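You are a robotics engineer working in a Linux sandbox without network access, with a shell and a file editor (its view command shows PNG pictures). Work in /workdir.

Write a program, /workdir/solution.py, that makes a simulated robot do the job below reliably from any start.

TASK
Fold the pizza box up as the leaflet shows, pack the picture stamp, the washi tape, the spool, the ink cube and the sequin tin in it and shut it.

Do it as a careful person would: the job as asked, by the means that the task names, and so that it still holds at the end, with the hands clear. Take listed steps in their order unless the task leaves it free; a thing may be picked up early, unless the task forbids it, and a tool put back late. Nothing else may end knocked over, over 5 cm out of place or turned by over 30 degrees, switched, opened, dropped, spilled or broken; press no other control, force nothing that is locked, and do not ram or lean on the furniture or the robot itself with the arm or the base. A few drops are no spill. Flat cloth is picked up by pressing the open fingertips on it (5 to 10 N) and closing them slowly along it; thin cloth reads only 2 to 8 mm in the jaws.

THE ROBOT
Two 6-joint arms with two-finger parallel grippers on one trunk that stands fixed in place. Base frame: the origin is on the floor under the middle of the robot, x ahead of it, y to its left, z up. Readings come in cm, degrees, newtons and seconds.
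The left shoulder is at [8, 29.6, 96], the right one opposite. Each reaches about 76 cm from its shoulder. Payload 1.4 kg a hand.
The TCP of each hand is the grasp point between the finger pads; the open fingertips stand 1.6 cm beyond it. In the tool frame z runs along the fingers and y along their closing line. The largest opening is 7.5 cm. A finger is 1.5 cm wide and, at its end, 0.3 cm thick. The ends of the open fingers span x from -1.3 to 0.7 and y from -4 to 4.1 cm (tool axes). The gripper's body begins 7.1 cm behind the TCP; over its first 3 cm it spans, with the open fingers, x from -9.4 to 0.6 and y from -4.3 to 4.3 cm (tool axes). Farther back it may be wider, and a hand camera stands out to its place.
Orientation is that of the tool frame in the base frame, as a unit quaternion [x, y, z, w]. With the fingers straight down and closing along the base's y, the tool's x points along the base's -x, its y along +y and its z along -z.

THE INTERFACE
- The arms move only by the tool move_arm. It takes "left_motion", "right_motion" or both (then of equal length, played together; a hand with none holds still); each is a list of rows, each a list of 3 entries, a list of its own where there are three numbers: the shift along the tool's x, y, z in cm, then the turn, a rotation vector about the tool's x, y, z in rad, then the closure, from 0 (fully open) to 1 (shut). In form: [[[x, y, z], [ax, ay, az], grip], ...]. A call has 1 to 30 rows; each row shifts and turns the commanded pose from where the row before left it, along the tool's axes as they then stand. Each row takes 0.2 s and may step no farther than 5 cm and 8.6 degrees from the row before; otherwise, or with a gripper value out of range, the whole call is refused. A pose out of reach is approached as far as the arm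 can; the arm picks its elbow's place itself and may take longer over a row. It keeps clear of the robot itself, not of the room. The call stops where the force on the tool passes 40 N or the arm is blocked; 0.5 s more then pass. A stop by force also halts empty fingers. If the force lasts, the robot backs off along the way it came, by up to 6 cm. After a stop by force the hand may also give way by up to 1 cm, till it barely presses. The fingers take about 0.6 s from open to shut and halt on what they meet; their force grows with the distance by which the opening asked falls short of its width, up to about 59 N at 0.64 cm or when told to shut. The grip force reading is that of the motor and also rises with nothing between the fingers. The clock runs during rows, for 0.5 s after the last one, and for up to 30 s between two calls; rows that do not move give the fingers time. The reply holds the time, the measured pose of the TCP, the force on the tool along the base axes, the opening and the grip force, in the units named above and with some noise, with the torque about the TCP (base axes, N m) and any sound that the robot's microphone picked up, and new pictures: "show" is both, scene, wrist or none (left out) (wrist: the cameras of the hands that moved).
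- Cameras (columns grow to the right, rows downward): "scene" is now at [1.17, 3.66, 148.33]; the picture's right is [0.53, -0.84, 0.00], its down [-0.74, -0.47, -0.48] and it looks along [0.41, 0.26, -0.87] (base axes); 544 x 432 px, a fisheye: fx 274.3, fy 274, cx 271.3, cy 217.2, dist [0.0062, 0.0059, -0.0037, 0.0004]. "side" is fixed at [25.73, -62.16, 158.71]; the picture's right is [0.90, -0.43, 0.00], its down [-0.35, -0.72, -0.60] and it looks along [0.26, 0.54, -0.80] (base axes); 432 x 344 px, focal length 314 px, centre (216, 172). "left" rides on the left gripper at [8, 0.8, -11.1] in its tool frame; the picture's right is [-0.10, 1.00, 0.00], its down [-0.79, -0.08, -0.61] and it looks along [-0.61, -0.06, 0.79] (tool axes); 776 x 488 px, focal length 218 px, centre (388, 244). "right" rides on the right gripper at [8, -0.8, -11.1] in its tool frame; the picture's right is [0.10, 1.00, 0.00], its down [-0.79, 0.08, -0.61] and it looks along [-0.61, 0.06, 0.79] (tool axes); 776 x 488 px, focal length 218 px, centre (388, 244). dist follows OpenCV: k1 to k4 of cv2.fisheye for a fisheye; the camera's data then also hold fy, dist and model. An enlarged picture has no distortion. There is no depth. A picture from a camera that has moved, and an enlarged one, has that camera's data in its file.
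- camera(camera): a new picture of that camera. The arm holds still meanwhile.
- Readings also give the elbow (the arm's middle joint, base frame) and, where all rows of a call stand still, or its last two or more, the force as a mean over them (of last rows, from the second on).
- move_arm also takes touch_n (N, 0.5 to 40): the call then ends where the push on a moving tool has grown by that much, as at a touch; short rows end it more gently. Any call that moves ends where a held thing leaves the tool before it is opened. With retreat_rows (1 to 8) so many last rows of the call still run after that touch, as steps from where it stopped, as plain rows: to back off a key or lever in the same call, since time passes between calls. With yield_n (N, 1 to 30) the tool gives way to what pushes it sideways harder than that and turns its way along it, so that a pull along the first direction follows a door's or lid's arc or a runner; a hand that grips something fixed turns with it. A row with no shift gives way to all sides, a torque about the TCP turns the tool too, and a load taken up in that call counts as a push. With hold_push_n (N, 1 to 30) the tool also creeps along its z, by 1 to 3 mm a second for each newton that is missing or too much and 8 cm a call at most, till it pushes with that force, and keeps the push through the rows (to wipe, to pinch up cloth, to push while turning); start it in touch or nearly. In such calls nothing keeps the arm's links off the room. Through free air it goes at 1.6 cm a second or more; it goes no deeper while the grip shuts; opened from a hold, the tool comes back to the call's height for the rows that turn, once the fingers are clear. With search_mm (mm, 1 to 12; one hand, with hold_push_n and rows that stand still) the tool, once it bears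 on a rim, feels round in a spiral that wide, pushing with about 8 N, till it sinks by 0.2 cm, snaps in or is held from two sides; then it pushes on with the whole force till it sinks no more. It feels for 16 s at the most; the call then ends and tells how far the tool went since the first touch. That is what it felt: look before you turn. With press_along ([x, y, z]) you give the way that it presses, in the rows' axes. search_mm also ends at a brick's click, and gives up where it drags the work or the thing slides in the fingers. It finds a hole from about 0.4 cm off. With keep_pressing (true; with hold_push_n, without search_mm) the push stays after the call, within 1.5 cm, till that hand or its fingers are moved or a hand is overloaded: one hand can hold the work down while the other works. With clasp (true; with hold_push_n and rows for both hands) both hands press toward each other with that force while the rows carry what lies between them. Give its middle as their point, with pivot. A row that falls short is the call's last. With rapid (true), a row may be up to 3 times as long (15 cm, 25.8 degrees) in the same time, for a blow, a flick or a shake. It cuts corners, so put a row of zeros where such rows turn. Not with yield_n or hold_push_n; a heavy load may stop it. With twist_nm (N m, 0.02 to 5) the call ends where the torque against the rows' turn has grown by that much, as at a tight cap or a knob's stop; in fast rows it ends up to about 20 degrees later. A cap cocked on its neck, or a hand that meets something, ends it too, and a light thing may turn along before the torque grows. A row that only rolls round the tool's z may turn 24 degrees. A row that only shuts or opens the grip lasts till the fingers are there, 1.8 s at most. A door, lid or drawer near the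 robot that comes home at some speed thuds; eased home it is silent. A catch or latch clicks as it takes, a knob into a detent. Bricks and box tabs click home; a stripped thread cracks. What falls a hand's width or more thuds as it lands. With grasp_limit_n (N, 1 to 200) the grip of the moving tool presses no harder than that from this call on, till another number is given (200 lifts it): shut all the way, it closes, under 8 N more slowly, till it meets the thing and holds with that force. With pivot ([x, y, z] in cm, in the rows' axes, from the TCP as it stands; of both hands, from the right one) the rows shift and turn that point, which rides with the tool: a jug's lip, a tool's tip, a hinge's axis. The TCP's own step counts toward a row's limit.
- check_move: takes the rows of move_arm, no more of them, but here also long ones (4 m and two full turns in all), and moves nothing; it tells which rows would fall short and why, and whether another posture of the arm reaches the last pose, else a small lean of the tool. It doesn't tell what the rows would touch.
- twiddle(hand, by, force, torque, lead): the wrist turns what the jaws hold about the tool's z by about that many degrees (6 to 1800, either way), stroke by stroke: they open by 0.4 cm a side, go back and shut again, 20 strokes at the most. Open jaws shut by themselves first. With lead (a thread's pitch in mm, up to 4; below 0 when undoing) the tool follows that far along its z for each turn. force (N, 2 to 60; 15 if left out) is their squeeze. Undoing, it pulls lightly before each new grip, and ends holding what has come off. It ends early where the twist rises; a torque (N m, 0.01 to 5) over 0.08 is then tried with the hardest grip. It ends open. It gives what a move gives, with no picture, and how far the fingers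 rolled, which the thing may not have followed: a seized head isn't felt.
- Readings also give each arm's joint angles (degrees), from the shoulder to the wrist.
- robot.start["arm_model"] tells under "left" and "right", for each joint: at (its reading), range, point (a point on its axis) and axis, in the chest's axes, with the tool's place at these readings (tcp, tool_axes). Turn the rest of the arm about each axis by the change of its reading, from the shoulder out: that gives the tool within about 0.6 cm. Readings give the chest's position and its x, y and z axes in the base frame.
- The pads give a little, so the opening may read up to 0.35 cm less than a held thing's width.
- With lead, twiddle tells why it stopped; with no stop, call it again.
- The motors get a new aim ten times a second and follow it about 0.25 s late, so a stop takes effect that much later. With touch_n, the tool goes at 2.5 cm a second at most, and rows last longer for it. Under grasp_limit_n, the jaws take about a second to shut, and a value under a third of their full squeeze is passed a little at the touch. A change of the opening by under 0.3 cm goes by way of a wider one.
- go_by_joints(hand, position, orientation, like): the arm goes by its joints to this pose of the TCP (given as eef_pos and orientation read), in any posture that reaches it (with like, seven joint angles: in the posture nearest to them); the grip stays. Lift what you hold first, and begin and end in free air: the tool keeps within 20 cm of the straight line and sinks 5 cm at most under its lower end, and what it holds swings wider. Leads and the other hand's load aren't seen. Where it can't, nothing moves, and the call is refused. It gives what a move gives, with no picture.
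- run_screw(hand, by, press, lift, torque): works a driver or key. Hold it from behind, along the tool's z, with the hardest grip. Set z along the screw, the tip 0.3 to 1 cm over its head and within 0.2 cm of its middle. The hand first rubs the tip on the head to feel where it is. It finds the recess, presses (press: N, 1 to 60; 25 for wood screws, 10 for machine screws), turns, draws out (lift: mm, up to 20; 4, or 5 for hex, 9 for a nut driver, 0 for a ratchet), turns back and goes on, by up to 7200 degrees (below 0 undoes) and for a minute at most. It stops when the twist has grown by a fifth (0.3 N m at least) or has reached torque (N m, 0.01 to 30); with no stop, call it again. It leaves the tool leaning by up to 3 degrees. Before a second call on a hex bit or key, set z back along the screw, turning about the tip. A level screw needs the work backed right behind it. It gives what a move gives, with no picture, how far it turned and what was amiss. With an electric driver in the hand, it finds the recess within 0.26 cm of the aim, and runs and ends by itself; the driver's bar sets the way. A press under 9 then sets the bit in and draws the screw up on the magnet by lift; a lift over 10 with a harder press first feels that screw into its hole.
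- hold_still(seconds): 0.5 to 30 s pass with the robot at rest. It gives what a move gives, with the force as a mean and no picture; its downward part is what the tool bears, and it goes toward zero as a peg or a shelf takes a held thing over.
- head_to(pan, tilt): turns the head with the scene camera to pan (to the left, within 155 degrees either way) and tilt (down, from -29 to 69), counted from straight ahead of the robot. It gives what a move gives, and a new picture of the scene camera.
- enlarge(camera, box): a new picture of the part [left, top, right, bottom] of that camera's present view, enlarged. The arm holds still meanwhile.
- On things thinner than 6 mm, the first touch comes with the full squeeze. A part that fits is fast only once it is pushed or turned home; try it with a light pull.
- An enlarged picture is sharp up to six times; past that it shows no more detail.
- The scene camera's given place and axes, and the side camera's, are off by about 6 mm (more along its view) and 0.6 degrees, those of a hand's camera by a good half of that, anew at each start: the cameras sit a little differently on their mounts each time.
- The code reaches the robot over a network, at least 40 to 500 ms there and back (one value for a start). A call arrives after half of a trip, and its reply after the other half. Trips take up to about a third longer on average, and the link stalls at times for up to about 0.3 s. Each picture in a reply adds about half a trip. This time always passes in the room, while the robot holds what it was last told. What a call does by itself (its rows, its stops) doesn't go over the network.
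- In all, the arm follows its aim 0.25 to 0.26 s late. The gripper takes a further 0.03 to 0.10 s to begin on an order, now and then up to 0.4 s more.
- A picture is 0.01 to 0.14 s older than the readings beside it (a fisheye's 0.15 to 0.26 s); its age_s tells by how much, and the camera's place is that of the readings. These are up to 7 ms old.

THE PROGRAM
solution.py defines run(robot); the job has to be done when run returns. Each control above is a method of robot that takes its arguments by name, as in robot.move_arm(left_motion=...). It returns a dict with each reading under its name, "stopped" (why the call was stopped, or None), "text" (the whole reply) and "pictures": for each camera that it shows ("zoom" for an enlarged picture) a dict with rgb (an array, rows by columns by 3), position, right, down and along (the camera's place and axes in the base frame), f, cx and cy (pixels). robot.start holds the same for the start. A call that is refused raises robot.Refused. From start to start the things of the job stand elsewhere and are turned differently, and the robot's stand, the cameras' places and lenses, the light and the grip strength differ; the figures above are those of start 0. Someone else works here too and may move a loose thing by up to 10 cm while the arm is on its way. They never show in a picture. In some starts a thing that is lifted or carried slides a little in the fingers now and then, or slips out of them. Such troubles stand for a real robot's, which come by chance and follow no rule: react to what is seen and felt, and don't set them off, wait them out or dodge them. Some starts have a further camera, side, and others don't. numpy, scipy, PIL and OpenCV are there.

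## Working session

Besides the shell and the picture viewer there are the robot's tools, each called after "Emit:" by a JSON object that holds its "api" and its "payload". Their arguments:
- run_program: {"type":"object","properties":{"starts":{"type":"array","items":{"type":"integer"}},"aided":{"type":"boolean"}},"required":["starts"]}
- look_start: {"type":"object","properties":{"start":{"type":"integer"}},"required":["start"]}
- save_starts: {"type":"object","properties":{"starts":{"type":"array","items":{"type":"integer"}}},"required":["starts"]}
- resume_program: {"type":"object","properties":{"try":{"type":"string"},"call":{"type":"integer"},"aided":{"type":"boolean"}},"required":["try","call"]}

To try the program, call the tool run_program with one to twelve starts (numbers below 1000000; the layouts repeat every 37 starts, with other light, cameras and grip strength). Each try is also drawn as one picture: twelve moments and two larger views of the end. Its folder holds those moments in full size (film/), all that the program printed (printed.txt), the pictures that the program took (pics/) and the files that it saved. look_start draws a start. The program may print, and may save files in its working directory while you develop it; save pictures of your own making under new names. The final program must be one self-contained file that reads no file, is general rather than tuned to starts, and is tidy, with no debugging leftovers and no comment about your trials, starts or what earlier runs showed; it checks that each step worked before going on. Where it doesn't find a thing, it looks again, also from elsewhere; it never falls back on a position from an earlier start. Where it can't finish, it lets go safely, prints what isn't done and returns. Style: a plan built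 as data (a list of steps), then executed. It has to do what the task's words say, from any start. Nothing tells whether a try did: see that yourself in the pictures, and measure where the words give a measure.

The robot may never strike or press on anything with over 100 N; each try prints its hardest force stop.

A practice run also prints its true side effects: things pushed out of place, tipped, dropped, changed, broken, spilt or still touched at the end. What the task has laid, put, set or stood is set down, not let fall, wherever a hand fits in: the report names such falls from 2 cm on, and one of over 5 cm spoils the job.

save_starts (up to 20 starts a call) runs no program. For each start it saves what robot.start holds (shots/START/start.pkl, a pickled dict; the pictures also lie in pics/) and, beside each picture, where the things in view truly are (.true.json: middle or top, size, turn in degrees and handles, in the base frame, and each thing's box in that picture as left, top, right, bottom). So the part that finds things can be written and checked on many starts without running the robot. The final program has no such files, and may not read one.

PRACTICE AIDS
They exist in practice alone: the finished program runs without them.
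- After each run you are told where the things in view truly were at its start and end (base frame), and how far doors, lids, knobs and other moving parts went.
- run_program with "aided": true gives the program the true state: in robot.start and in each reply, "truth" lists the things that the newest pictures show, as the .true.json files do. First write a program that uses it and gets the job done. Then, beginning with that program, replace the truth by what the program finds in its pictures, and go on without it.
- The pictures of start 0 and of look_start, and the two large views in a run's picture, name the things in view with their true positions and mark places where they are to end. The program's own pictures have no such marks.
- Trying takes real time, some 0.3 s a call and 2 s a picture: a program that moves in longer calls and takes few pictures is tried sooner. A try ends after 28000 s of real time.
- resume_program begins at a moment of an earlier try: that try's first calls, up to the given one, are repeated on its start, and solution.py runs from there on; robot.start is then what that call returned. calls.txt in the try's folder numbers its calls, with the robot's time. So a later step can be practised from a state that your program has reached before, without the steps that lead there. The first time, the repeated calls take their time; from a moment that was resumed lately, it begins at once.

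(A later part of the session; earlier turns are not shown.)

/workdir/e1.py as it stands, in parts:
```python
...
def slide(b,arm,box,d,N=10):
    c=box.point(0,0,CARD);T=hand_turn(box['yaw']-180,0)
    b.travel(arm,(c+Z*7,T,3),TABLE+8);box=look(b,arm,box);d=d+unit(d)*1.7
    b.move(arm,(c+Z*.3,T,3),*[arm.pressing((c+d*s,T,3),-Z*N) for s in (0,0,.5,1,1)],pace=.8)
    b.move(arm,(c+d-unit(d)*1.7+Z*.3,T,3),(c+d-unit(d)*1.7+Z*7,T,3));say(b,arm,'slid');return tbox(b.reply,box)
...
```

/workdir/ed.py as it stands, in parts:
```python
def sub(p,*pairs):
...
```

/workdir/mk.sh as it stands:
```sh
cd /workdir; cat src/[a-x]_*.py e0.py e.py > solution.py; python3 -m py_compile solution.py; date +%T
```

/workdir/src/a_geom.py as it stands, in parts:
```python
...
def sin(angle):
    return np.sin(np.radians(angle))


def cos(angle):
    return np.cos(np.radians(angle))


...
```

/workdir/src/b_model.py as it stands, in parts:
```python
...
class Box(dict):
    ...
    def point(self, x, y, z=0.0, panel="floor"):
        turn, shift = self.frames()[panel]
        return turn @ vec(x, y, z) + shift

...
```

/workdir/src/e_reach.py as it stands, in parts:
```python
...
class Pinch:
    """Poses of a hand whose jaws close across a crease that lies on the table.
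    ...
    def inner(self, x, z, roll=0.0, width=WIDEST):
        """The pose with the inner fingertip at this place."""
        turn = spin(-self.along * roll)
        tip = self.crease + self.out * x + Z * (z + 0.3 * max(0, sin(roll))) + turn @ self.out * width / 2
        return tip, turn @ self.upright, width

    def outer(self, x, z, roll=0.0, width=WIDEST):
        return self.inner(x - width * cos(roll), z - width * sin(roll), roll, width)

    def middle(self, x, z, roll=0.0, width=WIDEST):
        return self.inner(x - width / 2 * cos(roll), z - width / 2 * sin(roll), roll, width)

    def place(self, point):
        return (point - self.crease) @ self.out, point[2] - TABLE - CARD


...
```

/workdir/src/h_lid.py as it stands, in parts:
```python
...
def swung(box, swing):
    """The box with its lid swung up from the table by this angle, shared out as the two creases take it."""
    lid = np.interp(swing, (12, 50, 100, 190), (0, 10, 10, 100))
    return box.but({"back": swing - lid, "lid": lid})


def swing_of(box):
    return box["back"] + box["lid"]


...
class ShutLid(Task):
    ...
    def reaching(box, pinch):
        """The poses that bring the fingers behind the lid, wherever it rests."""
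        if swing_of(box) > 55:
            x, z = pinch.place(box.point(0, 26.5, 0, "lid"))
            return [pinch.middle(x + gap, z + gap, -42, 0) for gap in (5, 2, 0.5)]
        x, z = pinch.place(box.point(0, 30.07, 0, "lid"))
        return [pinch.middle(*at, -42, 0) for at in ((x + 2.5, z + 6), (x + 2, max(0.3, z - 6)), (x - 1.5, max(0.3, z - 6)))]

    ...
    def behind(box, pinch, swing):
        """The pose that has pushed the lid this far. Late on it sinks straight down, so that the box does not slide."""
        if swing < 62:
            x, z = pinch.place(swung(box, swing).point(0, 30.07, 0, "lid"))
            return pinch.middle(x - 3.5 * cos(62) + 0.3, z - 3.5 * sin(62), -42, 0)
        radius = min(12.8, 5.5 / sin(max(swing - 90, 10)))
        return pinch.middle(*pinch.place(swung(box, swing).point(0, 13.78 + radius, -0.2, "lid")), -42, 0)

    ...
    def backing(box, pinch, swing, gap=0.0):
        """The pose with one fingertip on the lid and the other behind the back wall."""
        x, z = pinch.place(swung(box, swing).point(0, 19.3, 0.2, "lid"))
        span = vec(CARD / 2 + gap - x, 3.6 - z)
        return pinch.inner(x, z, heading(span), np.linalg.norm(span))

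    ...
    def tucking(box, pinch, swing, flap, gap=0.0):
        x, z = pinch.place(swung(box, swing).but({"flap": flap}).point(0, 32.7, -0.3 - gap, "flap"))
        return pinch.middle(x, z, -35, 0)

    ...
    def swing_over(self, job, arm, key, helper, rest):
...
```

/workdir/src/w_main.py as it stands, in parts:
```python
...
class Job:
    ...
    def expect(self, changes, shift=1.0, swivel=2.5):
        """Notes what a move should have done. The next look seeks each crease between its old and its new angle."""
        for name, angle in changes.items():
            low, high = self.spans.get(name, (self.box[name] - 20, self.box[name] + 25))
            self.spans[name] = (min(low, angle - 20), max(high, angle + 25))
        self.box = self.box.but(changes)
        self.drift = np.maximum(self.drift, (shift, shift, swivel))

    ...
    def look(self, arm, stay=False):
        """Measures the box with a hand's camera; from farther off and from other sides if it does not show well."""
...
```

```bash
cd /workdir; cat src/e_reach.py src/g_pack.py; cat e0.py rs.py
```

```text
# What can be reached, and where the box has to stand for it.

HAND_CORNERS = np.array([(x, s * y, -h) for x, y, h in ((0, 0.5, 0), (-9.7, 5, 8.2), (0.6, 6, 7.5), (10, 3, 12),
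                                                        (-4.5, 4, 22)) for s in (1, -1)], float)

HAND_BALLS = np.array([(0, 0, -2.5, 3.8), (-3, 0, -10, 6.5), (8, 0, -13.5, 3.8), (-4.6, 0, -18, 7.6), (-6, 0, -25, 7)])

# One way to do a task: its settings, its poses for a box at the origin, the ways in which the other hand may
# steady the box meanwhile (None if it need not), and the arms that may take it.
Way = namedtuple("Way", "key poses cost rests arms", defaults=[None, ("left", "right")])


def hand_gap(poses, other):
    """The least gap between a hand at any of the poses and the other hand."""
    balls = np.array([tip + HAND_BALLS[:, :3] @ turn.T for tip, turn, _ in (other, *poses)])
    radii = HAND_BALLS[:, 3]
    return (np.linalg.norm(balls[1:, :, None] - balls[0], axis=-1) - radii[:, None] - radii).min()


def clashes(points, pose, margin=0.0):
    """How many of the points lie in the hand."""
    tip, turn, width = pose
    x, y, z = ((points - tip) @ turn).T
    y, h = abs(y), -z
    beyond_pad = y - width / 2
    finger = [h, 8.7 - h, x + 0.9 + 0.87 * h, 0.9 - x, beyond_pad, 0.6 + 0.27 * h - beyond_pad]
    palm = [h - 8, 21 - h, x + 10, 1.5 - x, 5.2 - y]
    camera = [h - 11.3, 17 - h, x, 10.7 - x, 3.5 - y]
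    return int(np.any([np.min(part, 0) > -margin for part in (finger, palm, camera)], 0).sum())


def raised_edges(box, *but):
    points = box.carry(MARK_AT, MARK_PANEL)
    return points[(points[:, 2] > TABLE + 1) & ~np.isin(MARK_PANEL, [NAMES.index(name) for name in but])]


def place_of(box):
    return vec(box["x"], box["y"], box["yaw"])


def placed(box, place):
    return box.but(dict(zip(("x", "y", "yaw"), place)))


def spread(places, points):
    """The turn of each place, and the points as they lie for a box at each place."""
    turns = Rotation.from_rotvec(np.radians(places[:, 2:]) * Z).as_matrix()
    return turns, points @ turns.transpose(0, 2, 1) + (places * (1, 1, 0))[:, None]


class Room:
    """The free strip of the table, from its near edge to what stands behind, and the goods board in it."""

    def __init__(self, near, far, board):
        self.near, self.far, self.board = near, far, board

    def off_board(self, points):
        x, y, yaw = self.board
        return (abs(((points - (x, y, 0)) @ spin(Z * yaw))[..., :2]) - BOARD / 2).max(-1)

    def bare(self, points):
        """Whether nothing but the table and the box can show at these points."""
        return (points[..., 0] > self.near + 2) & (self.off_board(points) > 2)

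    def box_room(self, box, places):
        """The least clearance of the box at each place, from the table's edge too."""
        corners = np.vstack([np.c_[PANELS[name][3], np.zeros(len(PANELS[name][3]))] @ turn.T + shift
                             for name, (turn, shift) in box.frames().items()])
        _, points = spread(places, np.vstack([(0, 0, 0), (0, 6, 0), corners, box.carry(MARK_AT, MARK_PANEL)[::8]]))
        x, y = points[..., 0], points[..., 1]
        return np.min([x[:, :2].min(1) - self.near - 5, self.far - x.max(1), x.min(1) - 15, 68 - abs(y).max(1),
                       self.off_board(points).min(1)], 0)

    def reach(self, arm, poses, places):
        """For each place of the box, the margin in degrees with which the arm can take all the poses."""
        tips, turns, widths = (np.array(column) for column in zip(*poses))
        spins, at = spread(places, tips)
        margin = arm.solve(*arm.as_read(at, spins[:, None] @ turns))[1].min(1)
        good = margin > -5
        if good.any():
            hands = HAND_CORNERS * (1 + widths[:, None, None] * (HAND_CORNERS[:, 2:] == 0))
            corners = (tips[:, None] + hands @ turns.transpose(0, 2, 1)).reshape(-1, 3)
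            height = corners[:, 2] - TABLE
            points = spread(places[good], corners)[1]
            room = np.minimum(self.far + 0.3 * height - points[..., 0], np.maximum(self.off_board(points), height - 4))
            on_table = np.where(tips[:, 2] < TABLE + 3.2, at[good, :, 0] - self.near + 2, np.inf)
            margin[good] = np.min([margin[good], 8 * room.min(1), 8 * on_table.min(1)], 0)
        return margin

    def options(self, arms, ways, places):
        """Yields each arm, way and rest of the other hand, with its margin at each place, less a share of its cost."""
        known = {}
        for (arm, other), way in product((arms, arms[::-1]), ways):
            if arm.name not in way.arms:
                continue
            margin = self.reach(arm, way.poses, places) - way.cost / 3
            if way.rests is None:
                yield margin, arm, way, None
            for rest in way.rests if way.rests and (margin > 0).any() else ():
                if (other, rest.key) not in known:
                    known[other, rest.key] = self.reach(other, rest.poses, places) - rest.cost / 3
                between = heading(way.poses[0][0] - rest.poses[0][0]) + places[:, 2]
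                uncrossed = 68 - abs(wrap(between - heading(arm.pivots[0] - other.pivots[0])))
                yield np.minimum(np.minimum(margin, known[other, rest.key]), uncrossed), arm, way, rest

    def best_reach(self, arms, ways, places):
        best = np.full(len(places), -60.0)
        for margin, *_ in self.options(arms, ways, places):
            best = np.maximum(best, margin)
        return best

    def choose(self, arms, ways, place, resting=None):
        """The arm, way and rest that suit best where the box stands; None if none will do."""
        def effort(arm, way):
            if resting and resting[:2] == (arm, way.key):
                return -3
            spins, tips = spread(place[None], way.poses[0][0][None])
            journey = abs(arm.solve(tips[0, 0], spins[0] @ way.poses[0][1])[0] - arm.joints).sum()
            return 0.7 * way.cost + np.nan_to_num(journey) ** 0.5 / 2

        scored = [(min(margin[0], 9) - effort(arm, way) - (effort(arms[arm is arms[0]], rest) if rest else 0),
                   arm, way, rest) for margin, arm, way, rest in self.options(arms, ways, place[None]) if margin[0] > 0]
        return max(scored, key=lambda option: option[0])[1:] if scored else None

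    def drawing(self, arm, box, poses):
        """The best straight row of places, from where the box stands, at which the arm takes one pose after the other."""
        moves = np.array(list(product(range(-20, 21, 2), range(-24, 25, 2), range(-48, 49, 6))), float)
        rows = place_of(box) + np.linspace(0, 1, len(poses))[:, None, None] * moves
        origin = placed(box, (0, 0, 0))
        margin = np.min([np.minimum(self.reach(arm, [pose], places), 3 * self.box_room(origin, places))
                         for pose, places in zip(poses[2:], rows[2:])], 0)
        return rows[:, np.argmax(np.minimum(margin, 8) - 0.1 * np.linalg.norm(moves * (1, 1, 0.4), axis=1))]

    def better_place(self, arms, box, wanted, needed, later):
        """A place that suits one of the wanted lists of ways, and many others; with the arm and hold to get there."""
        here, origin = place_of(box), placed(box, (0, 0, 0))
        moves = np.array(list(product(range(-22, 23, 2), range(-36, 37, 3), range(-110, 111, 10))), float)
        moves = moves[self.box_room(origin, here + moves) > 1.5]
        if needed:
            moves = moves[self.best_reach(arms, needed, here + moves) > 4]
        margins = np.array([self.best_reach(arms, ways, here + moves) for ways in wanted])
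        moves, margins = moves[margins.max(0) > 3], margins[:, margins.max(0) > 3]
        if not len(moves):
            return None
        worth = margins.max(0).clip(0, 12) + margins.clip(0, 9).sum(0)
        worth -= 0.15 * np.hypot(*moves[:, :2].T) + 0.08 * abs(moves[:, 2])
        served = margins.min(0) > 3
        for ways in later:
            worth += served * 0.6 * self.best_reach(arms, ways, here + moves).clip(0, 9)
        shares = np.linspace(0, 1, 5)
        least = min(0.5, self.box_room(origin, here[None])[0] - 0.5)
        free = np.all([self.box_room(origin, here + share * moves) > least for share in np.linspace(0, 1, 9)], 0)
        order = np.argsort(-worth[free])[:400]
        order = np.union1d(order, np.flatnonzero(moves[free, 2] == 0))
        moves, worth = moves[free][order], worth[free][order]
        options = []
        for way, arm in product(holds(origin) if len(moves) else [], arms):
            if self.reach(arm, way.poses, here[None])[0] > 2:
                margin = np.min([self.reach(arm, way.poses, here + share * moves) for share in shares], 0)
                able = (margin > 2) & ((way.key[0] != "press") | (moves[:, 2] == 0))
                total = np.where(able, worth + 0.3 * margin.clip(0, 10) - 0.3 * way.cost, -np.inf)
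                if able.any():
                    options.append((total.max(), arm, way, here + moves[total.argmax()]))
        return max(options, key=lambda option: option[0])[1:] if options else None


class Pinch:
    """Poses of a hand whose jaws close across a crease that lies on the table.

    Places are given outward from the crease and up from the card; a roll lifts the outer finger.
    """

    def __init__(self, box, name, station, flip, pitch, roll):
        _, at, out, _ = PANELS[name]
        self.roll = roll
        self.out = box.way(*out)
        self.along = np.cross(Z, self.out)
        self.crease = box.point(at[0], at[1], CARD + 0.6 * abs(sin(pitch))) + self.along * station
        self.upright = hand_turn(heading(self.out) + 90 * flip) @ spin(-Y * pitch)

    def inner(self, x, z, roll=0.0, width=WIDEST):
        """The pose with the inner fingertip at this place."""
        turn = spin(-self.along * roll)
        tip = self.crease + self.out * x + Z * (z + 0.3 * max(0, sin(roll))) + turn @ self.out * width / 2
        return tip, turn @ self.upright, width

    def outer(self, x, z, roll=0.0, width=WIDEST):
        return self.inner(x - width * cos(roll), z - width * sin(roll), roll, width)

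    def middle(self, x, z, roll=0.0, width=WIDEST):
        return self.inner(x - width / 2 * cos(roll), z - width / 2 * sin(roll), roll, width)

    def place(self, point):
        return (point - self.crease) @ self.out, point[2] - TABLE - CARD


def pinch_ways(box, name, stations, poses, but, pitches=(0, 15, 28), rolls=(0,)):
    """The ways to work across a crease; poses(pinch) are those that count, and the panels in but may be touched."""
    edges, ways = raised_edges(box, *but), []
    for key in product(stations, (1, -1), pitches, rolls):
        taken = poses(Pinch(box, name, *key))
        cost = 0.5 * abs(key[0]) + 0.1 * (key[2] + abs(key[3]))
        ways.append(Way(key, taken, cost + max(clashes(edges, pose) for pose in taken)))
    return ways


def presses(box, spots, width=5.0, leans=(0, 22, 36), changes=()):
    """The ways to press a flat panel to the table, clear of the panels through all changes. Poses: over it, on it."""
    edges, ways = np.vstack([raised_edges(box.but(change)) for change in ({}, *changes)]), []
    for (x, y), yaw, lean in product(spots, range(0, 360, 30), leans):
        poses = [(box.point(x, y, z + 0.6 * sin(lean)), hand_turn(yaw, lean, yaw), width) for z in (7, CARD)]
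        if not clashes(edges, poses[1], 0.7):
            ways.append(Way(("press", x, y, yaw, lean), poses, 0.1 * lean + 0.2 * abs(x)))
    return ways


def clamps(box, pitches):
    """The ways to hold the box by an upright wall. Poses: over it, on it."""
    ways = []
    for name in ("right side", "left side", "front"):
        angle, middle = box[name], 0.33 * (name == "front")
        if 70 < angle < 100 and (name != "front" or box["top"] > 85):
            def poses(pinch):
                return [pinch.middle(r * cos(angle) - middle, r * sin(angle), angle - 90, 3.4) for r in (7.5, 3.2)]
            ways += [way._replace(key=(name, *way.key))
                     for way in pinch_ways(box, name, (-3, 0, 3), poses, (name, "top", "inner"), pitches)]
    return ways


def steadied(ways, rests, until=None):
    """The ways, each with those rests of the other hand that keep clear of its poses, up to the given one."""
    return [way._replace(rests=[rest for rest in rests if hand_gap(way.poses[:until], rest.poses[1]) > 0.5])
            for way in ways]


def holds(box):
    """The ways to move the box: to press on a flat panel and slide it, or to carry it by a wall."""
    slides = presses(box, ((0, 0), (0, 22), (5, 0), (-5, 0)), 2.0, (0, 25)) if box["top"] < 45 else []
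    return [way._replace(cost=way.cost + 6) for way in slides] + clamps(box, (0, 25))


# Packing.


def rim(good, foot, yaw):
    """Points around the top of a thing."""
    length, width, height = good.size
    ways = np.array([toward(angle) for angle in range(0, 360, 15)])
    if good.symmetry:
        ways /= abs(ways).max(1, keepdims=True)
    return foot + (ways * (length / 2, width / 2, 0)) @ spin(-Z * yaw) + height * Z


class Pack(Task):
    """Picks a thing up from above, carries it over the wall and sets it down at its place in the box."""

    attempts = 7

    def __init__(self, good):
        self.good, self.name = good, good.name
        self.job, self.packed = None, False

    def prepare(self, job):
        self.job = job
        self.seek()

    def done(self, job):
        return self.packed

    def spot(self, pic, near, reach):
        found = find_good(pic, self.good, near, reach, self.job.ground)
        if found:
            self.job.goods[self.name] = found
        return found

    def seek(self):
        """Finds the thing with the head camera: where it was, on the board, in the box or between the two."""
        job = self.job
        board, box = vec(*job.room.board[:2], TABLE), job.box.point(0, 0)
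        for near in (*job.goods.get(self.name, ())[:1], board, box, (board + box) / 2):
            if self.spot(job.close_up(near), near, 22):
                return
        arm = job.body.left
        for near in (board, box):
            job.go(arm, arm.pointing(near))
            if self.spot(job.picture(arm), near, 22):
                return
        raise Trouble(f"the {self.name} is not to be seen")

    def width(self, yaw):
        return self.good.size[yaw % 180 == 90]

    @staticmethod
    def grip(foot, yaw, lean, width, rise=0.0):
        tip = foot + toward(yaw) * (sin(lean) - 0.5) + Z * (0.35 + 0.6 * sin(lean) + rise)
        return tip, hand_turn(yaw, lean, yaw), width

    def pick_turn(self, arm, key):
        """The hand's best yaw and lean to take the thing so that it can be set down in a way; None if there are none."""
        job = self.job
        foot, lies = job.goods[self.name]
        others = [rim(good, *job.goods[good.name]) for good in GOODS if good is not self.good]
        points, options = np.vstack([raised_edges(job.box), *others]), []
        for yaw, tilt in product(lies + key[0] - 90 + np.arange(0, 360, min(180, self.good.symmetry) or 15), (0, 6, 12)):
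            poses = [self.grip(foot, yaw, min(43, key[1] + tilt), self.width(key[0]) + 1.5, rise) for rise in (0, 7.5)]
            margin = min(arm.solve(*arm.as_read(*pose[:2]))[1] for pose in poses)
            if margin > 0:
                cost = 0.05 * abs(wrap(yaw - arm.bearing(foot))) + 0.7 * tilt + 2 * clashes(points, poses[0])
                options.append((min(margin, 8) - cost, yaw, min(43, key[1] + tilt)))
        return max(options)[1:] if options else None

    def ways(self, box):
        others = [rim(good, box.point(*good.slot, CARD), 90) for good in GOODS if good is not self.good]
        points, slot, ways = np.vstack([raised_edges(box), *others]), box.point(*self.good.slot, CARD), []
        for key in product(range(0, 360, 90 if self.good.symmetry else 30), (5, 18, 26, 32)):
            poses = [self.grip(slot, *key, self.width(key[0]) + 0.9, rise) for rise in (8, 4, 0)]
            if not any(clashes(points, pose) for pose in poses):
                arms = [arm.name for arm in self.job.body.arms if self.pick_turn(arm, key)]
                ways.append(Way(key, poses, 0.2 * abs(key[1] - 18) + 3 * abs(cos(key[0])), None, arms))
        return ways

    def approach(self, job, arm, way, rest):
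        job.park(job.other(arm))

    def pick(self, arm, key):
        """Follows the thing until it lies still under the hand, and lifts it. Tells whether it is held."""
        job, move = self.job, self.job.body.move
        for _ in range(5):
            foot, turn = job.goods[self.name][0], self.pick_turn(arm, key)
            if not turn:
                return False
            job.go(arm, self.grip(foot, *turn, WIDEST, 7))
            if not self.spot(job.picture(arm), foot, 14):
                self.seek()
            elif np.linalg.norm(job.goods[self.name][0] - foot) < 1.5 and self.pick_turn(arm, key):
                break
        else:
            return False
        (foot, lies), (yaw, lean) = job.goods[self.name], turn
        if self.good.symmetry:
            yaw += (lies - yaw + 45) % 90 - 45
        opening = self.width(key[0]) + (1.2 if job.in_box(foot) else 2.4)
        down = move(arm, *(self.grip(foot, yaw, lean, opening, rise) for rise in (4, 0, 0)), pace=1)
        if down:
            move(arm, *[self.grip(foot, yaw, lean, 0)] * 8, grasp_limit_n=16)
        held = down and self.holds(arm, key)
        move(arm, *(self.grip(foot, yaw, lean, 0 if held else opening, rise) for rise in (0, 0, 0, 7.5)), pace=1.5)
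        return held

    def holds(self, arm, key):
        return abs(arm.width - self.width(key[0]) + 0.1) < 0.5

    def attempt(self, job, arm, key):
        def at_slot(width, rise):
            return self.grip(job.box.point(*self.good.slot, CARD), job.box["yaw"] + key[0], key[1], width, rise)

        if not (self.pick(arm, key) and self.holds(arm, key)):
            return
        job.go(arm, at_slot(0, 8))
        job.expect({}, 0.5, 1)
        job.look(arm)
        job.go(arm, at_slot(0, 7))
        if self.holds(arm, key):
            move, opening = job.body.move, arm.width + 1
            move(arm, at_slot(0, 1), at_slot(0, 0.4), *[at_slot(0, -0.05)] * 3, pace=1)
            move(arm, *[at_slot(opening, -0.05)] * 5, at_slot(opening, 8), pace=1.2)
            job.goods[self.name] = (job.box.point(*self.good.slot, CARD), job.box["yaw"] + 90)

    def check(self, job, arm, way):
        for aside in (0, 50, -50):
            job.go(arm, arm.pointing(job.goods[self.name][0], aside))
            if job.in_box(job.goods[self.name][0]):
                job.look(arm)
            if self.spot(job.picture(arm), job.goods[self.name][0], 10):
                break
        else:
            self.seek()
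        self.packed = np.linalg.norm(job.box.local(job.goods[self.name][0])[:2] - self.good.slot) < 1.3


LOG=[];DATA=[];PICS=[];CALLS=[0];LAST={}
import builtins,traceback
def print(*a):
    with open('out.txt','a') as f: builtins.print(*a,file=f)
_note=Body.note
def note(s,r):
    _note(s,r);LOG.append(({k:v for k,v in r.items() if k!='pictures'},{a.name:a.command for a in s.arms}))
    if r['stopped'] or 'out of reach' in r['text']: print('  !!',len(LOG),str(r['stopped'])[:60],[l[:80] for l in r['text'].split('\n') if 'out of reach' in l])
    if r.get('heard'): print('  ))',len(LOG),str(r['heard'])[:60])
Body.note=note
def flush():
    pickle.dump(LOG,open('log.pkl','wb'));pickle.dump(DATA,open('data.pkl','wb'));pickle.dump(PICS,open('pics.pkl','wb'))
def jpg(pic): return dict(pic,rgb=cv2.imencode('.jpg',pic['rgb'],[1,97])[1])
def short(s): return s.replace('right ','R').replace('left ','L').replace('front e','fe').replace('back e','be')
def known(T): return {TN.get(n,n):t['now'] for t in T if 'now' in t for n in [t['name'].replace('pizza box','').strip()]}
_glance=Job.glance
def glance(job,arm):
    d=dict(expected=dict(job.box),spans=dict(job.spans),drift=job.drift,tip=arm.tip,turn=arm.turn,before=arm.error,errors=list(arm.errors[-20:]),arm=arm.name,call=len(LOG),width=arm.width,joints=arm.joints,room=dict(vars(job.room)),
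           mounts={a.name:a.mount for a in job.body.arms},both={a.name:a.error for a in job.body.arms},resting=job.resting and (job.resting[0].name,*job.resting[1:]),commands={a.name:a.command for a in job.body.arms},clicks=job.body.clicks,goods=dict(job.goods))
    out=box,e,m=_glance(job,arm);r=job.robot.last;T=r.get('truth',[]);K=known(T)
    DATA.append(dict(d,pic=jpg(arm.view(r['pictures'][arm.name])),box=dict(box),error=e,truth=T,match=m,n=CALLS[0]))
    ch=[k for k in box if abs(wrap(box[k]-LAST.get(k,0)))>(.9 if k in('x','y') else 3)]
    LAST.update({k:box[k] for k in ch})
    bad=[f'{k} {box[k]:.0f}!={K[k]:.0f}' for k in K if abs(box[k]-K[k])>6]
    if ch or bad or m.get('all',0)<.65: print(f" L{len(DATA)-1} c{CALLS[0]}/{len(LOG)} t{job.body.reply['clock']:.0f} {arm.name[0]} m{m.get('all',0):.1f}",short(' '.join([f'{k} {box[k]:.0f}' for k in ch]+bad)))
    return out
Job.glance=glance
_sb=Job.shift_box
def sb(job,arm,way,goal):
    print('shift',arm.name,way.key,place_of(job.box).round(0),goal.round(0));_sb(job,arm,way,goal)
Job.shift_box=sb
class Counted:
    def __init__(s,r): s.r=r;s.start=r.start;s.Refused=r.Refused;patch(r)
    def __getattr__(s,n):
        def call(**k):
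            CALLS[0]+=1;s.last=r=getattr(s.r,n)(**k)
            if n in('head_to','enlarge') or n=='camera' and KEEP[0]: PICS.append(dict(n=CALLS[0],call=n,args=k,truth=r.get('truth'),pic=jpg(list(r['pictures'].values())[0])))
            return r
        return call
KEEP=[0]
_spot=Pack.spot
def spot(s,pic,near,reach):
    f=_spot(s,pic,near,reach);T={t['name']:t for t in s.job.robot.last.get('truth',[])}
    PICS.append(dict(n=CALLS[0],call='spot',good=s.name,near=near,reach=reach,found=f,truth=T,pic=jpg(pic)))
    print(' spot',CALLS[0],s.name,f and f[0].round(1),f and s.name in T and (f[0]-T[s.name]['centre'])[:2].round(1));return f
Pack.spot=spot
def resumed(robot,d):
    job=Job(robot);job.box=Box(d['box']);job.room=Room(0,0,0);vars(job.room).update(d['room']);job.drift=(.3,.3,1);job.body.clicks=d['clicks'];job.goods=d['goods']
    for a in job.body.arms: a.mount=np.array(d['mounts'][a.name]);a.error=np.array(d['both'][a.name]);a.errors=[a.error]*3;a.command=tuple(map(np.array,d['commands'][a.name]))
    if d['resting']: job.resting=(getattr(job.body,d['resting'][0]),d['resting'][1],tuple(map(np.array,d['resting'][2])))
    CALLS[0]=d['n'];return job
def steps(job,first,last=99):
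    plan=make_plan()
    for t in plan[6][1]: t.job=job
    for i in range(first,min(last,len(plan))):
        job.work(plan[i][1],[t for _,l in plan[i+1:i+2] for t in l]);print('done',plan[i][0])
_run=run
def run(robot):
    try: main(Counted(robot))
    except Trouble as t: print('TROUBLE',t)
    except Exception: print(traceback.format_exc()[-900:])
    finally: flush()
# python3 rs.py RUN LOOK 'code'  -> writes e.py resuming after that look
import sys,pickle,numpy as np
d=pickle.load(open(f'runs/{sys.argv[1]}/data.pkl','rb'))[int(sys.argv[2])]
d['both'][d['arm']]=d['error']
def pl(v):
    if isinstance(v,dict): return {k:pl(x) for k,x in v.items()}
    if isinstance(v,tuple): return tuple(map(pl,v))
    if isinstance(v,(np.ndarray,np.generic)): return np.round(v,5).tolist()
    return v
S={k:pl(d[k]) for k in('box','room','clicks','goods','mounts','both','commands','resting','n')}
open('e.py','w').write(f'def main(robot):\n    job=resumed(robot,{S})\n    job.goods={{k:(np.array(v[0]),v[1]) for k,v in job.goods.items()}}\n'+''.join('    '+l+'\n' for l in sys.argv[3].split('\n')))
print('call',d['n'])
```

```bash
cd /workdir; cat > /tmp/p.py <<'EOF'
from ed import sub
sub('lid', ("    def swing_over", "    def tuck"), '''    def swing_over(self, job, arm, key, helper, rest):
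        def reached(swing):
            job.expect({"back": 90, "lid": swing - 90})
            if not job.look(helper, stay=True) or abs(swing_of(job.box) - swing) > 16:
                raise Stopped

        box, move = job.box, job.body.move
        back, front = Pinch(box, "back", *key), Pinch(box, *rest)
        swings = np.linspace(swing_of(box) + 5, max(90, swing_of(box)), 9)
        move(arm, *self.reaching(box, back)[1:], *(self.behind(box, back, swing) for swing in swings), pace=0.9)
        job.resting = None
        move(helper, *(front.outer(0.15, *pose) for pose in ((3.2, 0, 1.3), (3.6, -4, 3.4), (4.1, -32, 3.4))),
             self.stopping(front), pace=0.4)
        move(arm, *(self.behind(box, back, swing) for swing in (105, 115, 124, 134, 146)), pace=0.8)
        move(helper, self.watching(front), pace=1.5)
        reached(142)
        back = Pinch(job.box, "back", *key)
        move(arm, self.behind(job.box, back, self.AJAR - 3),
             *(self.backing(job.box, back, self.AJAR, gap) for gap in (0.6, 0.6, 0.6, 0, 0, 0)), pace=0.6)
        reached(self.AJAR - 3)

''')
sub('lid', '''    @staticmethod
    def watching''', '''    @staticmethod
    def stopping(pinch):
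        return pinch.outer(0.15, 4.1, -42, 2.6)

    @staticmethod
    def watching''')
sub('lid', "[*rest.poses, self.watching(pinch), self.tucking(box, pinch, 171, 105)]", "[*rest.poses, self.stopping(pinch), self.watching(pinch),\n                                                  self.tucking(box, pinch, 171, 105)]")
EOF
python3 /tmp/p.py 2>&1 || (PYTHONPATH=. python3 /tmp/p.py); cat ed.py; grep -n "def tuck" src/h_lid.py; python3 rs.py 084_start8 5 'ShutLid.attempts=1
steps(job,8)'; sh mk.sh
```

```text
def sub(p,*pairs):
    import glob
    p=p if '.' in p else glob.glob(f'/workdir/src/*_{p}.py')[0]
    s=open(p).read()
    for a,b in zip(pairs[::2],pairs[1::2]):
        if isinstance(a,tuple):
            i=s.index(a[0]);j=s.index(a[1],i) if a[1] else len(s);s=s[:i]+b+s[j:]
        else:
            assert a in s,(p,a)
            s=s.replace(a,b)
    open(p,'w').write(s)
85:    def tucking(box, pinch, swing, flap, gap=0.0):
145:    def tuck(self, job, arm, back, helper, front):
call 470
22:42:22
```

Emit:
{"api": "resume_program", "payload": {"try": "084_start8", "call": 470, "aided": true}}

```text
start 8: the program ran to its end; ended at 1074 s after 13 calls; force stops 0; side effects: none; picture: runs/086_start8/film.png
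truly, at the start (base frame, cm): pizza box middle [39.3, -10.4, 74.1], turned 179.0 degrees; picture stamp middle [46.9, 28.5, 75.9], turned -79.0 degrees; pizza box inside top [39.3, -10.6, 74.3], turned 179.0 degrees; washi tape middle [56.1, 29.5, 75.7], turned -85.0 degrees; spool middle [52.2, 21.7, 76.3], turned -85.0 degrees; ink cube middle [42.6, 20.6, 75.8], turned -94.0 degrees; sequin tin middle [37.8, 27.6, 75.9], turned -85.0 degrees; pizza box right side middle [28.6, -10.2, 74.1], turned to -0.0 degrees (shut 90.0, open 0.0); pizza box right front ear middle [28.9, 1.1, 74.1], turned to -0.0 degrees (shut 90.0, open 0.0); pizza box front wall middle [39.6, 0.8, 74.1], turned to -0.0 degrees (shut 90.0, open 0.0); pizza box wall top middle [39.6, 3.7, 74.1], turned to -0.0 degrees (shut 90.0, open 0.0); pizza box right back ear middle [28.4, -21.4, 74.1], turned to 0.0 degrees (shut 90.0, open 0.0); pizza box inner wall middle [39.7, 6.6, 74.1], turned to -0.0 degrees (shut 90.0, open 0.0); pizza box back wall middle [39.1, -21.6, 74.1], turned to -0.0 degrees (shut 90.0, open 0.0); pizza box left side middle [50.0, -10.6, 74.1], turned to -0.0 degrees (shut 90.0, open 0.0); pizza box left front ear middle [50.3, 0.6, 74.1], turned to -0.0 degrees (shut 90.0, open 0.0)
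truly, at the end (base frame, cm): pizza box middle [38.2, -9.6, 74.1], turned -171.0 degrees; picture stamp middle [46.9, 28.5, 75.9], turned -79.0 degrees; pizza box inside top [38.3, -9.8, 74.3], turned -171.0 degrees; washi tape middle [56.1, 29.5, 75.7], turned -85.0 degrees; spool middle [52.2, 21.7, 76.3], turned -85.0 degrees; ink cube middle [42.6, 20.6, 75.8], turned -94.0 degrees; sequin tin middle [37.8, 27.6, 75.9], turned -85.0 degrees; pizza box wall top middle [36.9, -1.4, 79.3], turned to 79.9 degrees (shut 90.0, open 0.0); pizza box inner wall middle [37.0, -1.8, 76.9], turned to 99.2 degrees (shut 90.0, open 0.0); pizza box front wall middle [36.8, -1.1, 76.7], turned to 89.5 degrees (shut 90.0, open 0.0); pizza box right front ear middle [31.8, -2.2, 76.7], turned to 89.6 degrees (shut 90.0, open 0.0); pizza box lid middle [40.6, -24.6, 85.4], turned to 23.2 degrees (shut 90.0, open 0.0); pizza box right side middle [30.2, -10.9, 76.7], turned to 90.9 degrees (shut 90.0, open 0.0); pizza box lid flap middle [40.9, -26.1, 94.6], turned to 62.5 degrees (shut 90.0, open 0.0); pizza box left side middle [46.2, -8.3, 76.7], turned to 90.7 degrees (shut 90.0, open 0.0); pizza box left lid wing middle [48.0, -21.7, 86.4], turned to 89.9 degrees (shut 90.0, open 0.0)
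truly, parts that move: pizza box right side turns from 90 (shut) to 0 (open) degrees: -0 at the start, -0 to 90.9 on the way, 90.9 at the end; pizza box right front ear turns from 90 (shut) to 0 (open) degrees: -0 at the start, -0 to 89.8 on the way, 89.6 at the end; pizza box front wall turns from 90 (shut) to 0 (open) degrees: -0 at the start, -0 to 90.3 on the way, 89.5 at the end; pizza box wall top turns from 90 (shut) to 0 (open) degrees: -0 at the start, -0 to 82 on the way, 79.9 at the end; pizza box right back ear turns from 90 (shut) to 0 (open) degrees: 0 at the start, 0 to 91.1 on the way, 91.1 at the end; pizza box inner wall turns from 90 (shut) to 0 (open) degrees: -0 at the start, -0 to 99.2 on the way, 99.2 at the end; pizza box back wall turns from 90 (shut) to 0 (open) degrees: -0 at the start, -0 to 90.5 on the way, 58 at the end; pizza box left side turns from 90 (shut) to 0 (open) degrees: -0 at the start, -0 to 90.8 on the way, 90.7 at the end
```

```bash
cd /workdir; R=$(ls runs | tail -1); echo $R; cat runs/$R/out.txt; cat simall.txt | tail -22
```

```text
086_start8
 L0 c472/1 t1026 r m0.9 x 40 y -19 yaw 187 front 90 top 93 inner 90 back 17 lid -4 flap 63 Rside 89 Rfear 94 Rbear 92 Rwing 94 Lside 90 Lfear 86 Lbear 93 Lwing 93 top 93!=82 inner 90!=98
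 L1 c478/6 t1048 l m1.0 yaw 190 back 90 lid 45 top 93!=80
 L2 c480/7 t1062 l m0.6 y -20 yaw 194 back 93 lid 22 Rwing 97 back 93!=58 top 93!=80 inner 90!=99
 L3 c483/9 t1074 l m0.8 x 39 y -10 yaw 190 back 37 lid 39 flap 104 Lside 93 top 93!=80 inner 90!=99 lid 39!=23 flap 104!=62
TROUBLE the lid did not come right in 1 attempts
4 cpu 31 clock 942 bad 0 ||rc|||rc|||||
5 cpu 38 clock 998 bad 1 rc||rcrcrc||rc|rc|||||
6 cpu 39 clock 946 bad 2 rc||rc||rc||||||
7 cpu 43 clock 927 bad 1 lc||rc||||||||
8 cpu 36 clock 920 bad 0 ||lc|||lc|||||
9 cpu 35 clock 952 bad 1 ||rcrc|rc|||||rc||
10 cpu 43 clock 1003 bad 2 rc||rc||rc|rc|||rc||
11 cpu 42 clock 933 bad 0 ||rc|lc||rc|||||
12 cpu 40 clock 951 bad 1 lc||lc|lc||lc|||||
13 cpu 32 clock 983 bad 0 ||rcrc||rc||||rc||
14 cpu 28 clock 905 bad 1 ||lc||||||||
15 cpu 32 clock 930 bad 0 rc||rc||||||||
16 cpu 28 clock 898 bad 0 ||rcrc||||||||
17 cpu 28 clock 966 bad 1 rp||rc||rc||||rc||
18 cpu 30 clock 1007 bad 0 rc||rc||rc||rc||rc||
19 cpu 28 clock 926 bad 1 ||||||rcrc||rc||
20 cpu 30 clock 937 bad 0 rc||rc|||rc|||||
21 cpu 32 clock 983 bad 0 rc||rc||rc||||||
22 cpu 38 clock 960 bad 0 rc||rc||rc||||rc||
23 cpu 37 clock 921 bad 0 ||rc||||rc||rc||
24 cpu 38 clock 922 bad 0 ||rc||||||||
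25 cpu 43 clock 920 bad 1 rc||rc|||lc|||||
```

```bash
cd /workdir; cat lb.py; python3 lb.py 086_start8 right 0 9 back lid; cat runs/086_start8/calls.txt | tail -14; ls runs/086_start8/film
```

```text
from dev import *
import sys
exec(open('src/x_dbg.py').read())
run=sys.argv[1] if sys.argv[1]!='-' else sorted(glob.glob('runs/*'))[-1][5:]
L=pickle.load(open(f'runs/{run}/log.pkl','rb'));D=pickle.load(open(f'runs/{run}/data.pkl','rb'));n=sys.argv[2]
def f(v,k=1): return ','.join(f'{x:.{k}f}' for x in v)
for i,(r,c) in list(enumerate(L))[int(sys.argv[3]):int(sys.argv[4])]:
    d=([d for d in D if d['call']<=i and d['arm']==n] or D[:1])[-1];B=Box(d['box']);e=d['error']
    K={TN.get(k,k):t.get('now',t['centre']) for t in r.get('truth',[]) for k in [t['name'].replace('pizza box','').strip()] if 'centre' in t}
    T=Rotation.from_quat(r[n+'_orientation']).as_matrix();t=r[n+'_eef_pos']+T@TIP;R=spin(-Z*B['yaw'])
    print(i,f(B.local(t+e[:3])),'d',f(R@(t-c[n][0])),'F',f(R@r[n+'_contact_force'],0),f"w{r[n+'_width']:.1f}/{r[n+'_grasp_force']:.0f}",f([K.get(k,np.nan) for k in sys.argv[5:]],0),f(K.get('',[0,0])[:2]),'!'*bool(r['stopped']))
0 -0.1,32.2,11.6 d -0.0,0.1,0.1 F 4,-4,0 w0.0/0 nan,-1 39.4,-18.8 
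1 0.1,24.3,10.3 d 0.1,14.4,-7.9 F -3,6,-1 w0.0/0 nan,7 39.3,-18.6 
2 0.1,10.0,18.1 d 0.1,0.1,-0.1 F -2,4,1 w0.0/0 nan,11 39.3,-18.6 
3 0.1,10.0,18.1 d 0.1,0.1,-0.1 F -2,3,0 w0.0/0 nan,8 39.2,-18.5 
4 -0.2,3.3,9.7 d -0.2,-0.1,0.2 F -0,2,3 w0.0/0 90,45 39.5,-18.2 
5 -0.2,3.3,9.7 d -0.2,-0.1,0.2 F -1,1,3 w0.0/1 90,45 39.5,-18.2 
6 -0.7,6.2,6.0 d 0.1,-0.0,-0.1 F 1,-2,1 w6.3/0 58,26 38.2,-9.8 
7 -2.2,19.1,11.0 d 0.2,0.0,-0.0 F 4,-5,0 w6.8/0 nan,23 38.2,-9.6 
8 -2.2,19.1,11.0 d 0.2,0.1,-0.0 F 1,-3,0 w6.8/0 nan,23 38.2,-9.6 
470 1024.8 s camera
471 1026.1 s move_arm
472 1026.3 s camera
473 1033.2 s move_arm
474 1038.3 s move_arm
475 1041.1 s move_arm
476 1045.9 s move_arm
477 1048.1 s move_arm
478 1048.4 s camera
479 1061.6 s move_arm
480 1061.7 s camera
481 1072.8 s move_arm
482 1073.8 s move_arm
483 1074.0 s camera
00_1025s.png
01_1025s.png
02_1025s.png
03_1025s.png
04_1025s.png
05_1025s.png
06_1074s.png
07_1074s.png
08_1074s.png
09_1074s.png
10_1074s.png
11_1074s.png
```

View /workdir/runs/086_start8/film.png

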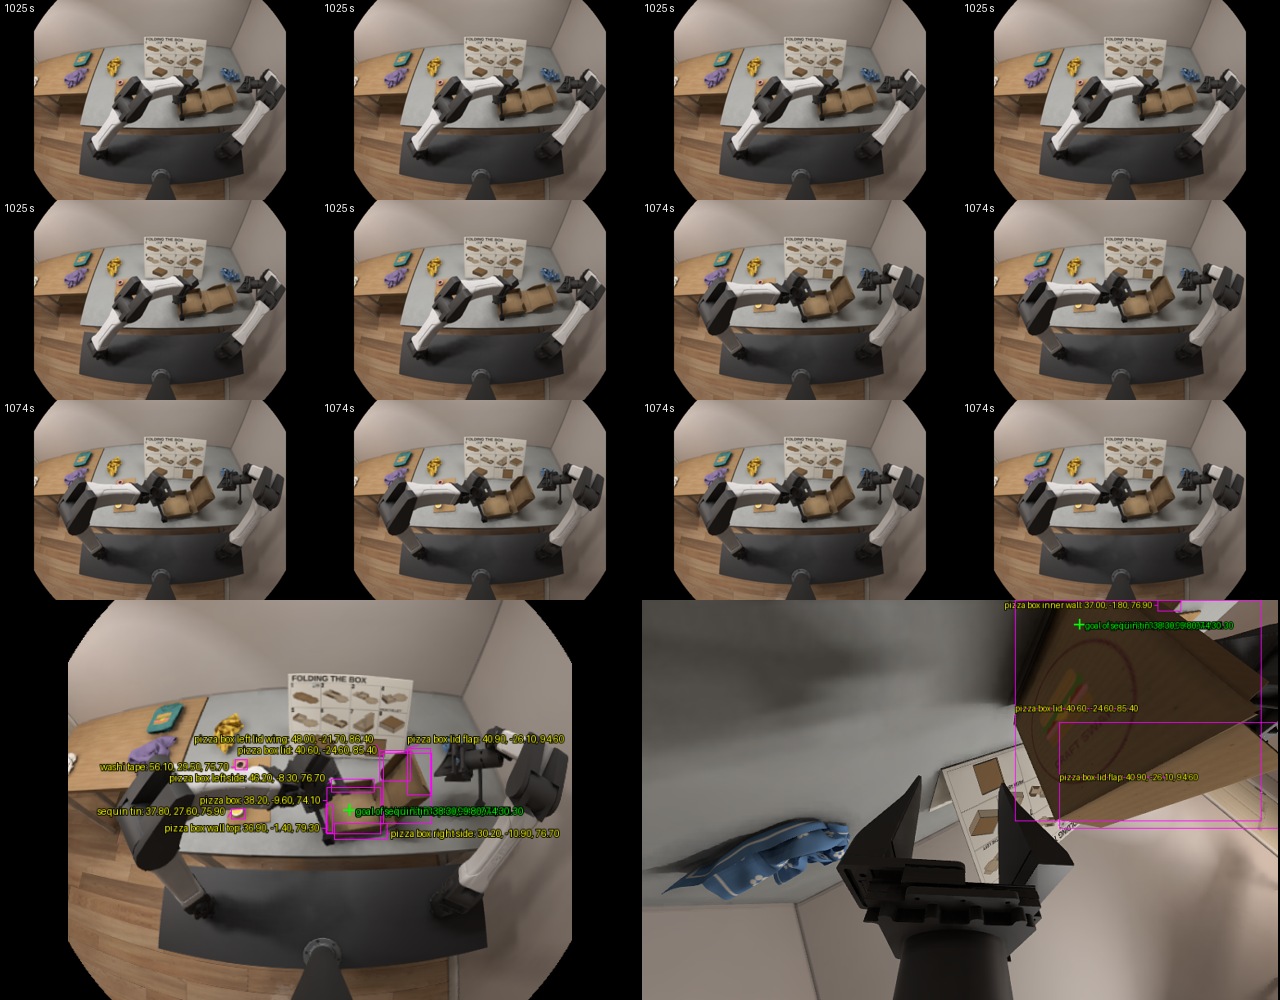

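```bash
cd /workdir; cat > p.py <<'EOF'
from ed import sub
sub('lid', ("    def swing_over", "        clear = self.tucking"), '''    def swing_over(self, job, arm, key, helper, rest):
        def lower(swings, gap):
            move(arm, *(self.backing(Pinch(job.box, "back", *key), swing, gap) for swing in swings), pace=0.6)
            job.expect({"back": 90, "lid": swings[-1] - 93})
            if not job.look(helper, stay=True) or abs(swing_of(job.box) - swings[-1]) > 18:
                raise Stopped

        box, move = job.box, job.body.move
        back, front = Pinch(box, "back", *key), Pinch(box, *rest)
        swings = np.linspace(swing_of(box) + 5, max(90, swing_of(box)), 9)
        move(arm, *self.reaching(box, back)[1:], *(self.behind(box, back, swing) for swing in swings), pace=0.9)
        job.resting = None
        move(helper, *(front.outer(0.15, *pose) for pose in ((3.2, 0, 1.3), (3.6, -4, 3.4), (4.1, -32, 3.4))),
             self.stopping(front), pace=0.4)
        lower((115, 135), 0.8)
        lower((148, 148), 0.2)

    def tuck(self, job, arm, back, helper, front):
        box, body, swing = job.box, job.body, self.AJAR
        lag = np.clip(148 - swing_of(box), -6, 10)
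        body.move(arm, self.backing(back, swing + lag), pace=0.4)
''')
sub('lid', ("    @staticmethod\n    def backing", "    @staticmethod\n    def tucking"), '''    @staticmethod
    def backing(pinch, swing, gap=0.0):
        """The pose with one fingertip on the lid and the other behind the back wall."""
        return pinch.inner(-5, 5 - 5 * sin(swing) / cos(swing), -33, (5.15 + gap) / cos(33))

''')
sub('lid', "self.backing(box, back,", "self.backing(back,", "self.backing(box, pinch, 176)", "*(self.backing(pinch, swing) for swing in (115, 176))",
    "(60, 90, 120, 150)", "(60, 90)", "pinch.outer(0.15, 4.1, -42, 2.6)", "pinch.outer(0.15, 4.1, -45, 2.3)",
    "body.move(helper, (clear[0] + 6 * front.out, *clear[1:]), clear)", "body.move(helper, front.outer(4.5, 4.5, -45, 2.3), front.middle(4.5, 9, -35, 0), clear)",
    '''        radius = min(12.8, 5.5 / sin(max(swing - 90, 10)))
        return pinch.middle(*pinch.place(swung(box, swing).point(0, 13.78 + radius, -0.2, "lid")), -42, 0)''',
    '''        return pinch.middle(*pinch.place(swung(box, swing).point(0, 26.5, -0.2, "lid")), -42, 0)''',
    " Late on it sinks straight down, so that the box does not slide.", "")
EOF
python3 p.py;  python3 rs.py 084_start8 5 'ShutLid.attempts=1
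steps(job,8)'; sh mk.sh; python3 sim.py 8
```

```text
call 470
22:45:28
done: stand the sides up
done: crease the sides
shift left ('right side', 0, 1, 0, 0) [ 39. -10. 179.] [ 37.  -7. 179.]
done: turn the ears in
done: raise the front wall
done: roll the inner wall into its slots
shift left ('right side', 0, 1, 0, 0) [ 37.  -7. 179.] [ 39.  -7. 189.]
done: stand the wings and the flap up
ink cube left (90, 18)
spool left (90, 18)
washi tape left (90, 26)
sequin tin left (90, 18)
picture stamp left (90, 18)
done: pack the goods
done: raise the back wall
done: shut the lid
done: press the lid home
8 cpu 43 clock 921 bad 0 
```

Emit:
{"api": "resume_program", "payload": {"try": "084_start8", "call": 470, "aided": true}}

```text
start 8: the program ran to its end; ended at 1093 s after 20 calls; force stops 0; side effects: none; picture: runs/087_start8/film.png
truly, at the start (base frame, cm): pizza box middle [39.3, -10.4, 74.1], turned 179.0 degrees; picture stamp middle [46.9, 28.5, 75.9], turned -79.0 degrees; pizza box inside top [39.3, -10.6, 74.3], turned 179.0 degrees; washi tape middle [56.1, 29.5, 75.7], turned -85.0 degrees; spool middle [52.2, 21.7, 76.3], turned -85.0 degrees; ink cube middle [42.6, 20.6, 75.8], turned -94.0 degrees; sequin tin middle [37.8, 27.6, 75.9], turned -85.0 degrees; pizza box right side middle [28.6, -10.2, 74.1], turned to -0.0 degrees (shut 90.0, open 0.0); pizza box right front ear middle [28.9, 1.1, 74.1], turned to -0.0 degrees (shut 90.0, open 0.0); pizza box front wall middle [39.6, 0.8, 74.1], turned to -0.0 degrees (shut 90.0, open 0.0); pizza box wall top middle [39.6, 3.7, 74.1], turned to -0.0 degrees (shut 90.0, open 0.0); pizza box right back ear middle [28.4, -21.4, 74.1], turned to 0.0 degrees (shut 90.0, open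 0.0); pizza box inner wall middle [39.7, 6.6, 74.1], turned to -0.0 degrees (shut 90.0, open 0.0); pizza box back wall middle [39.1, -21.6, 74.1], turned to -0.0 degrees (shut 90.0, open 0.0); pizza box left side middle [50.0, -10.6, 74.1], turned to -0.0 degrees (shut 90.0, open 0.0); pizza box left front ear middle [50.3, 0.6, 74.1], turned to -0.0 degrees (shut 90.0, open 0.0)
truly, at the end (base frame, cm): pizza box middle [39.9, -17.3, 74.1], turned -169.0 degrees; picture stamp middle [46.9, 28.5, 75.9], turned -79.0 degrees; pizza box inside top [39.9, -17.5, 74.3], turned -169.0 degrees; washi tape middle [56.1, 29.5, 75.7], turned -85.0 degrees; spool middle [52.2, 21.7, 76.3], turned -85.0 degrees; ink cube middle [42.6, 20.6, 75.8], turned -94.0 degrees; sequin tin middle [37.8, 27.6, 75.9], turned -85.0 degrees; pizza box lid middle [42.1, -28.4, 86.1], turned to 46.2 degrees (shut 90.0, open 0.0); pizza box wall top middle [38.3, -9.1, 79.3], turned to 79.6 degrees (shut 90.0, open 0.0); pizza box front wall middle [38.3, -8.8, 76.7], turned to 89.5 degrees (shut 90.0, open 0.0); pizza box inner wall middle [38.4, -9.5, 76.9], turned to 99.4 degrees (shut 90.0, open 0.0); pizza box back wall middle [41.9, -27.5, 76.1], turned to 48.9 degrees (shut 90.0, open 0.0); pizza box right lid wing middle [34.3, -27.9, 86.3], turned to 95.1 degrees (shut 90.0, open 0.0); pizza box left lid wing middle [49.3, -25.0, 86.3], turned to 89.9 degrees (shut 90.0, open 0.0); pizza box lid flap middle [41.6, -25.7, 94.8], turned to 69.3 degrees (shut 90.0, open 0.0); pizza box left back ear middle [46.7, -24.5, 76.7], turned to 89.4 degrees (shut 90.0, open 0.0)
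truly, parts that move: pizza box right side turns from 90 (shut) to 0 (open) degrees: -0 at the start, -0 to 90.9 on the way, 90.8 at the end; pizza box right front ear turns from 90 (shut) to 0 (open) degrees: -0 at the start, -0 to 89.8 on the way, 89.6 at the end; pizza box front wall turns from 90 (shut) to 0 (open) degrees: -0 at the start, -0 to 90.3 on the way, 89.5 at the end; pizza box wall top turns from 90 (shut) to 0 (open) degrees: -0 at the start, -0 to 82 on the way, 79.6 at the end; pizza box right back ear turns from 90 (shut) to 0 (open) degrees: 0 at the start, 0 to 91.1 on the way, 89.4 at the end; pizza box inner wall turns from 90 (shut) to 0 (open) degrees: -0 at the start, -0 to 99.4 on the way, 99.4 at the end; pizza box back wall turns from 90 (shut) to 0 (open) degrees: -0 at the start, -0 to 90.5 on the way, 48.9 at the end; pizza box left side turns from 90 (shut) to 0 (open) degrees: -0 at the start, -0 to 90.8 on the way, 90.7 at the end
```

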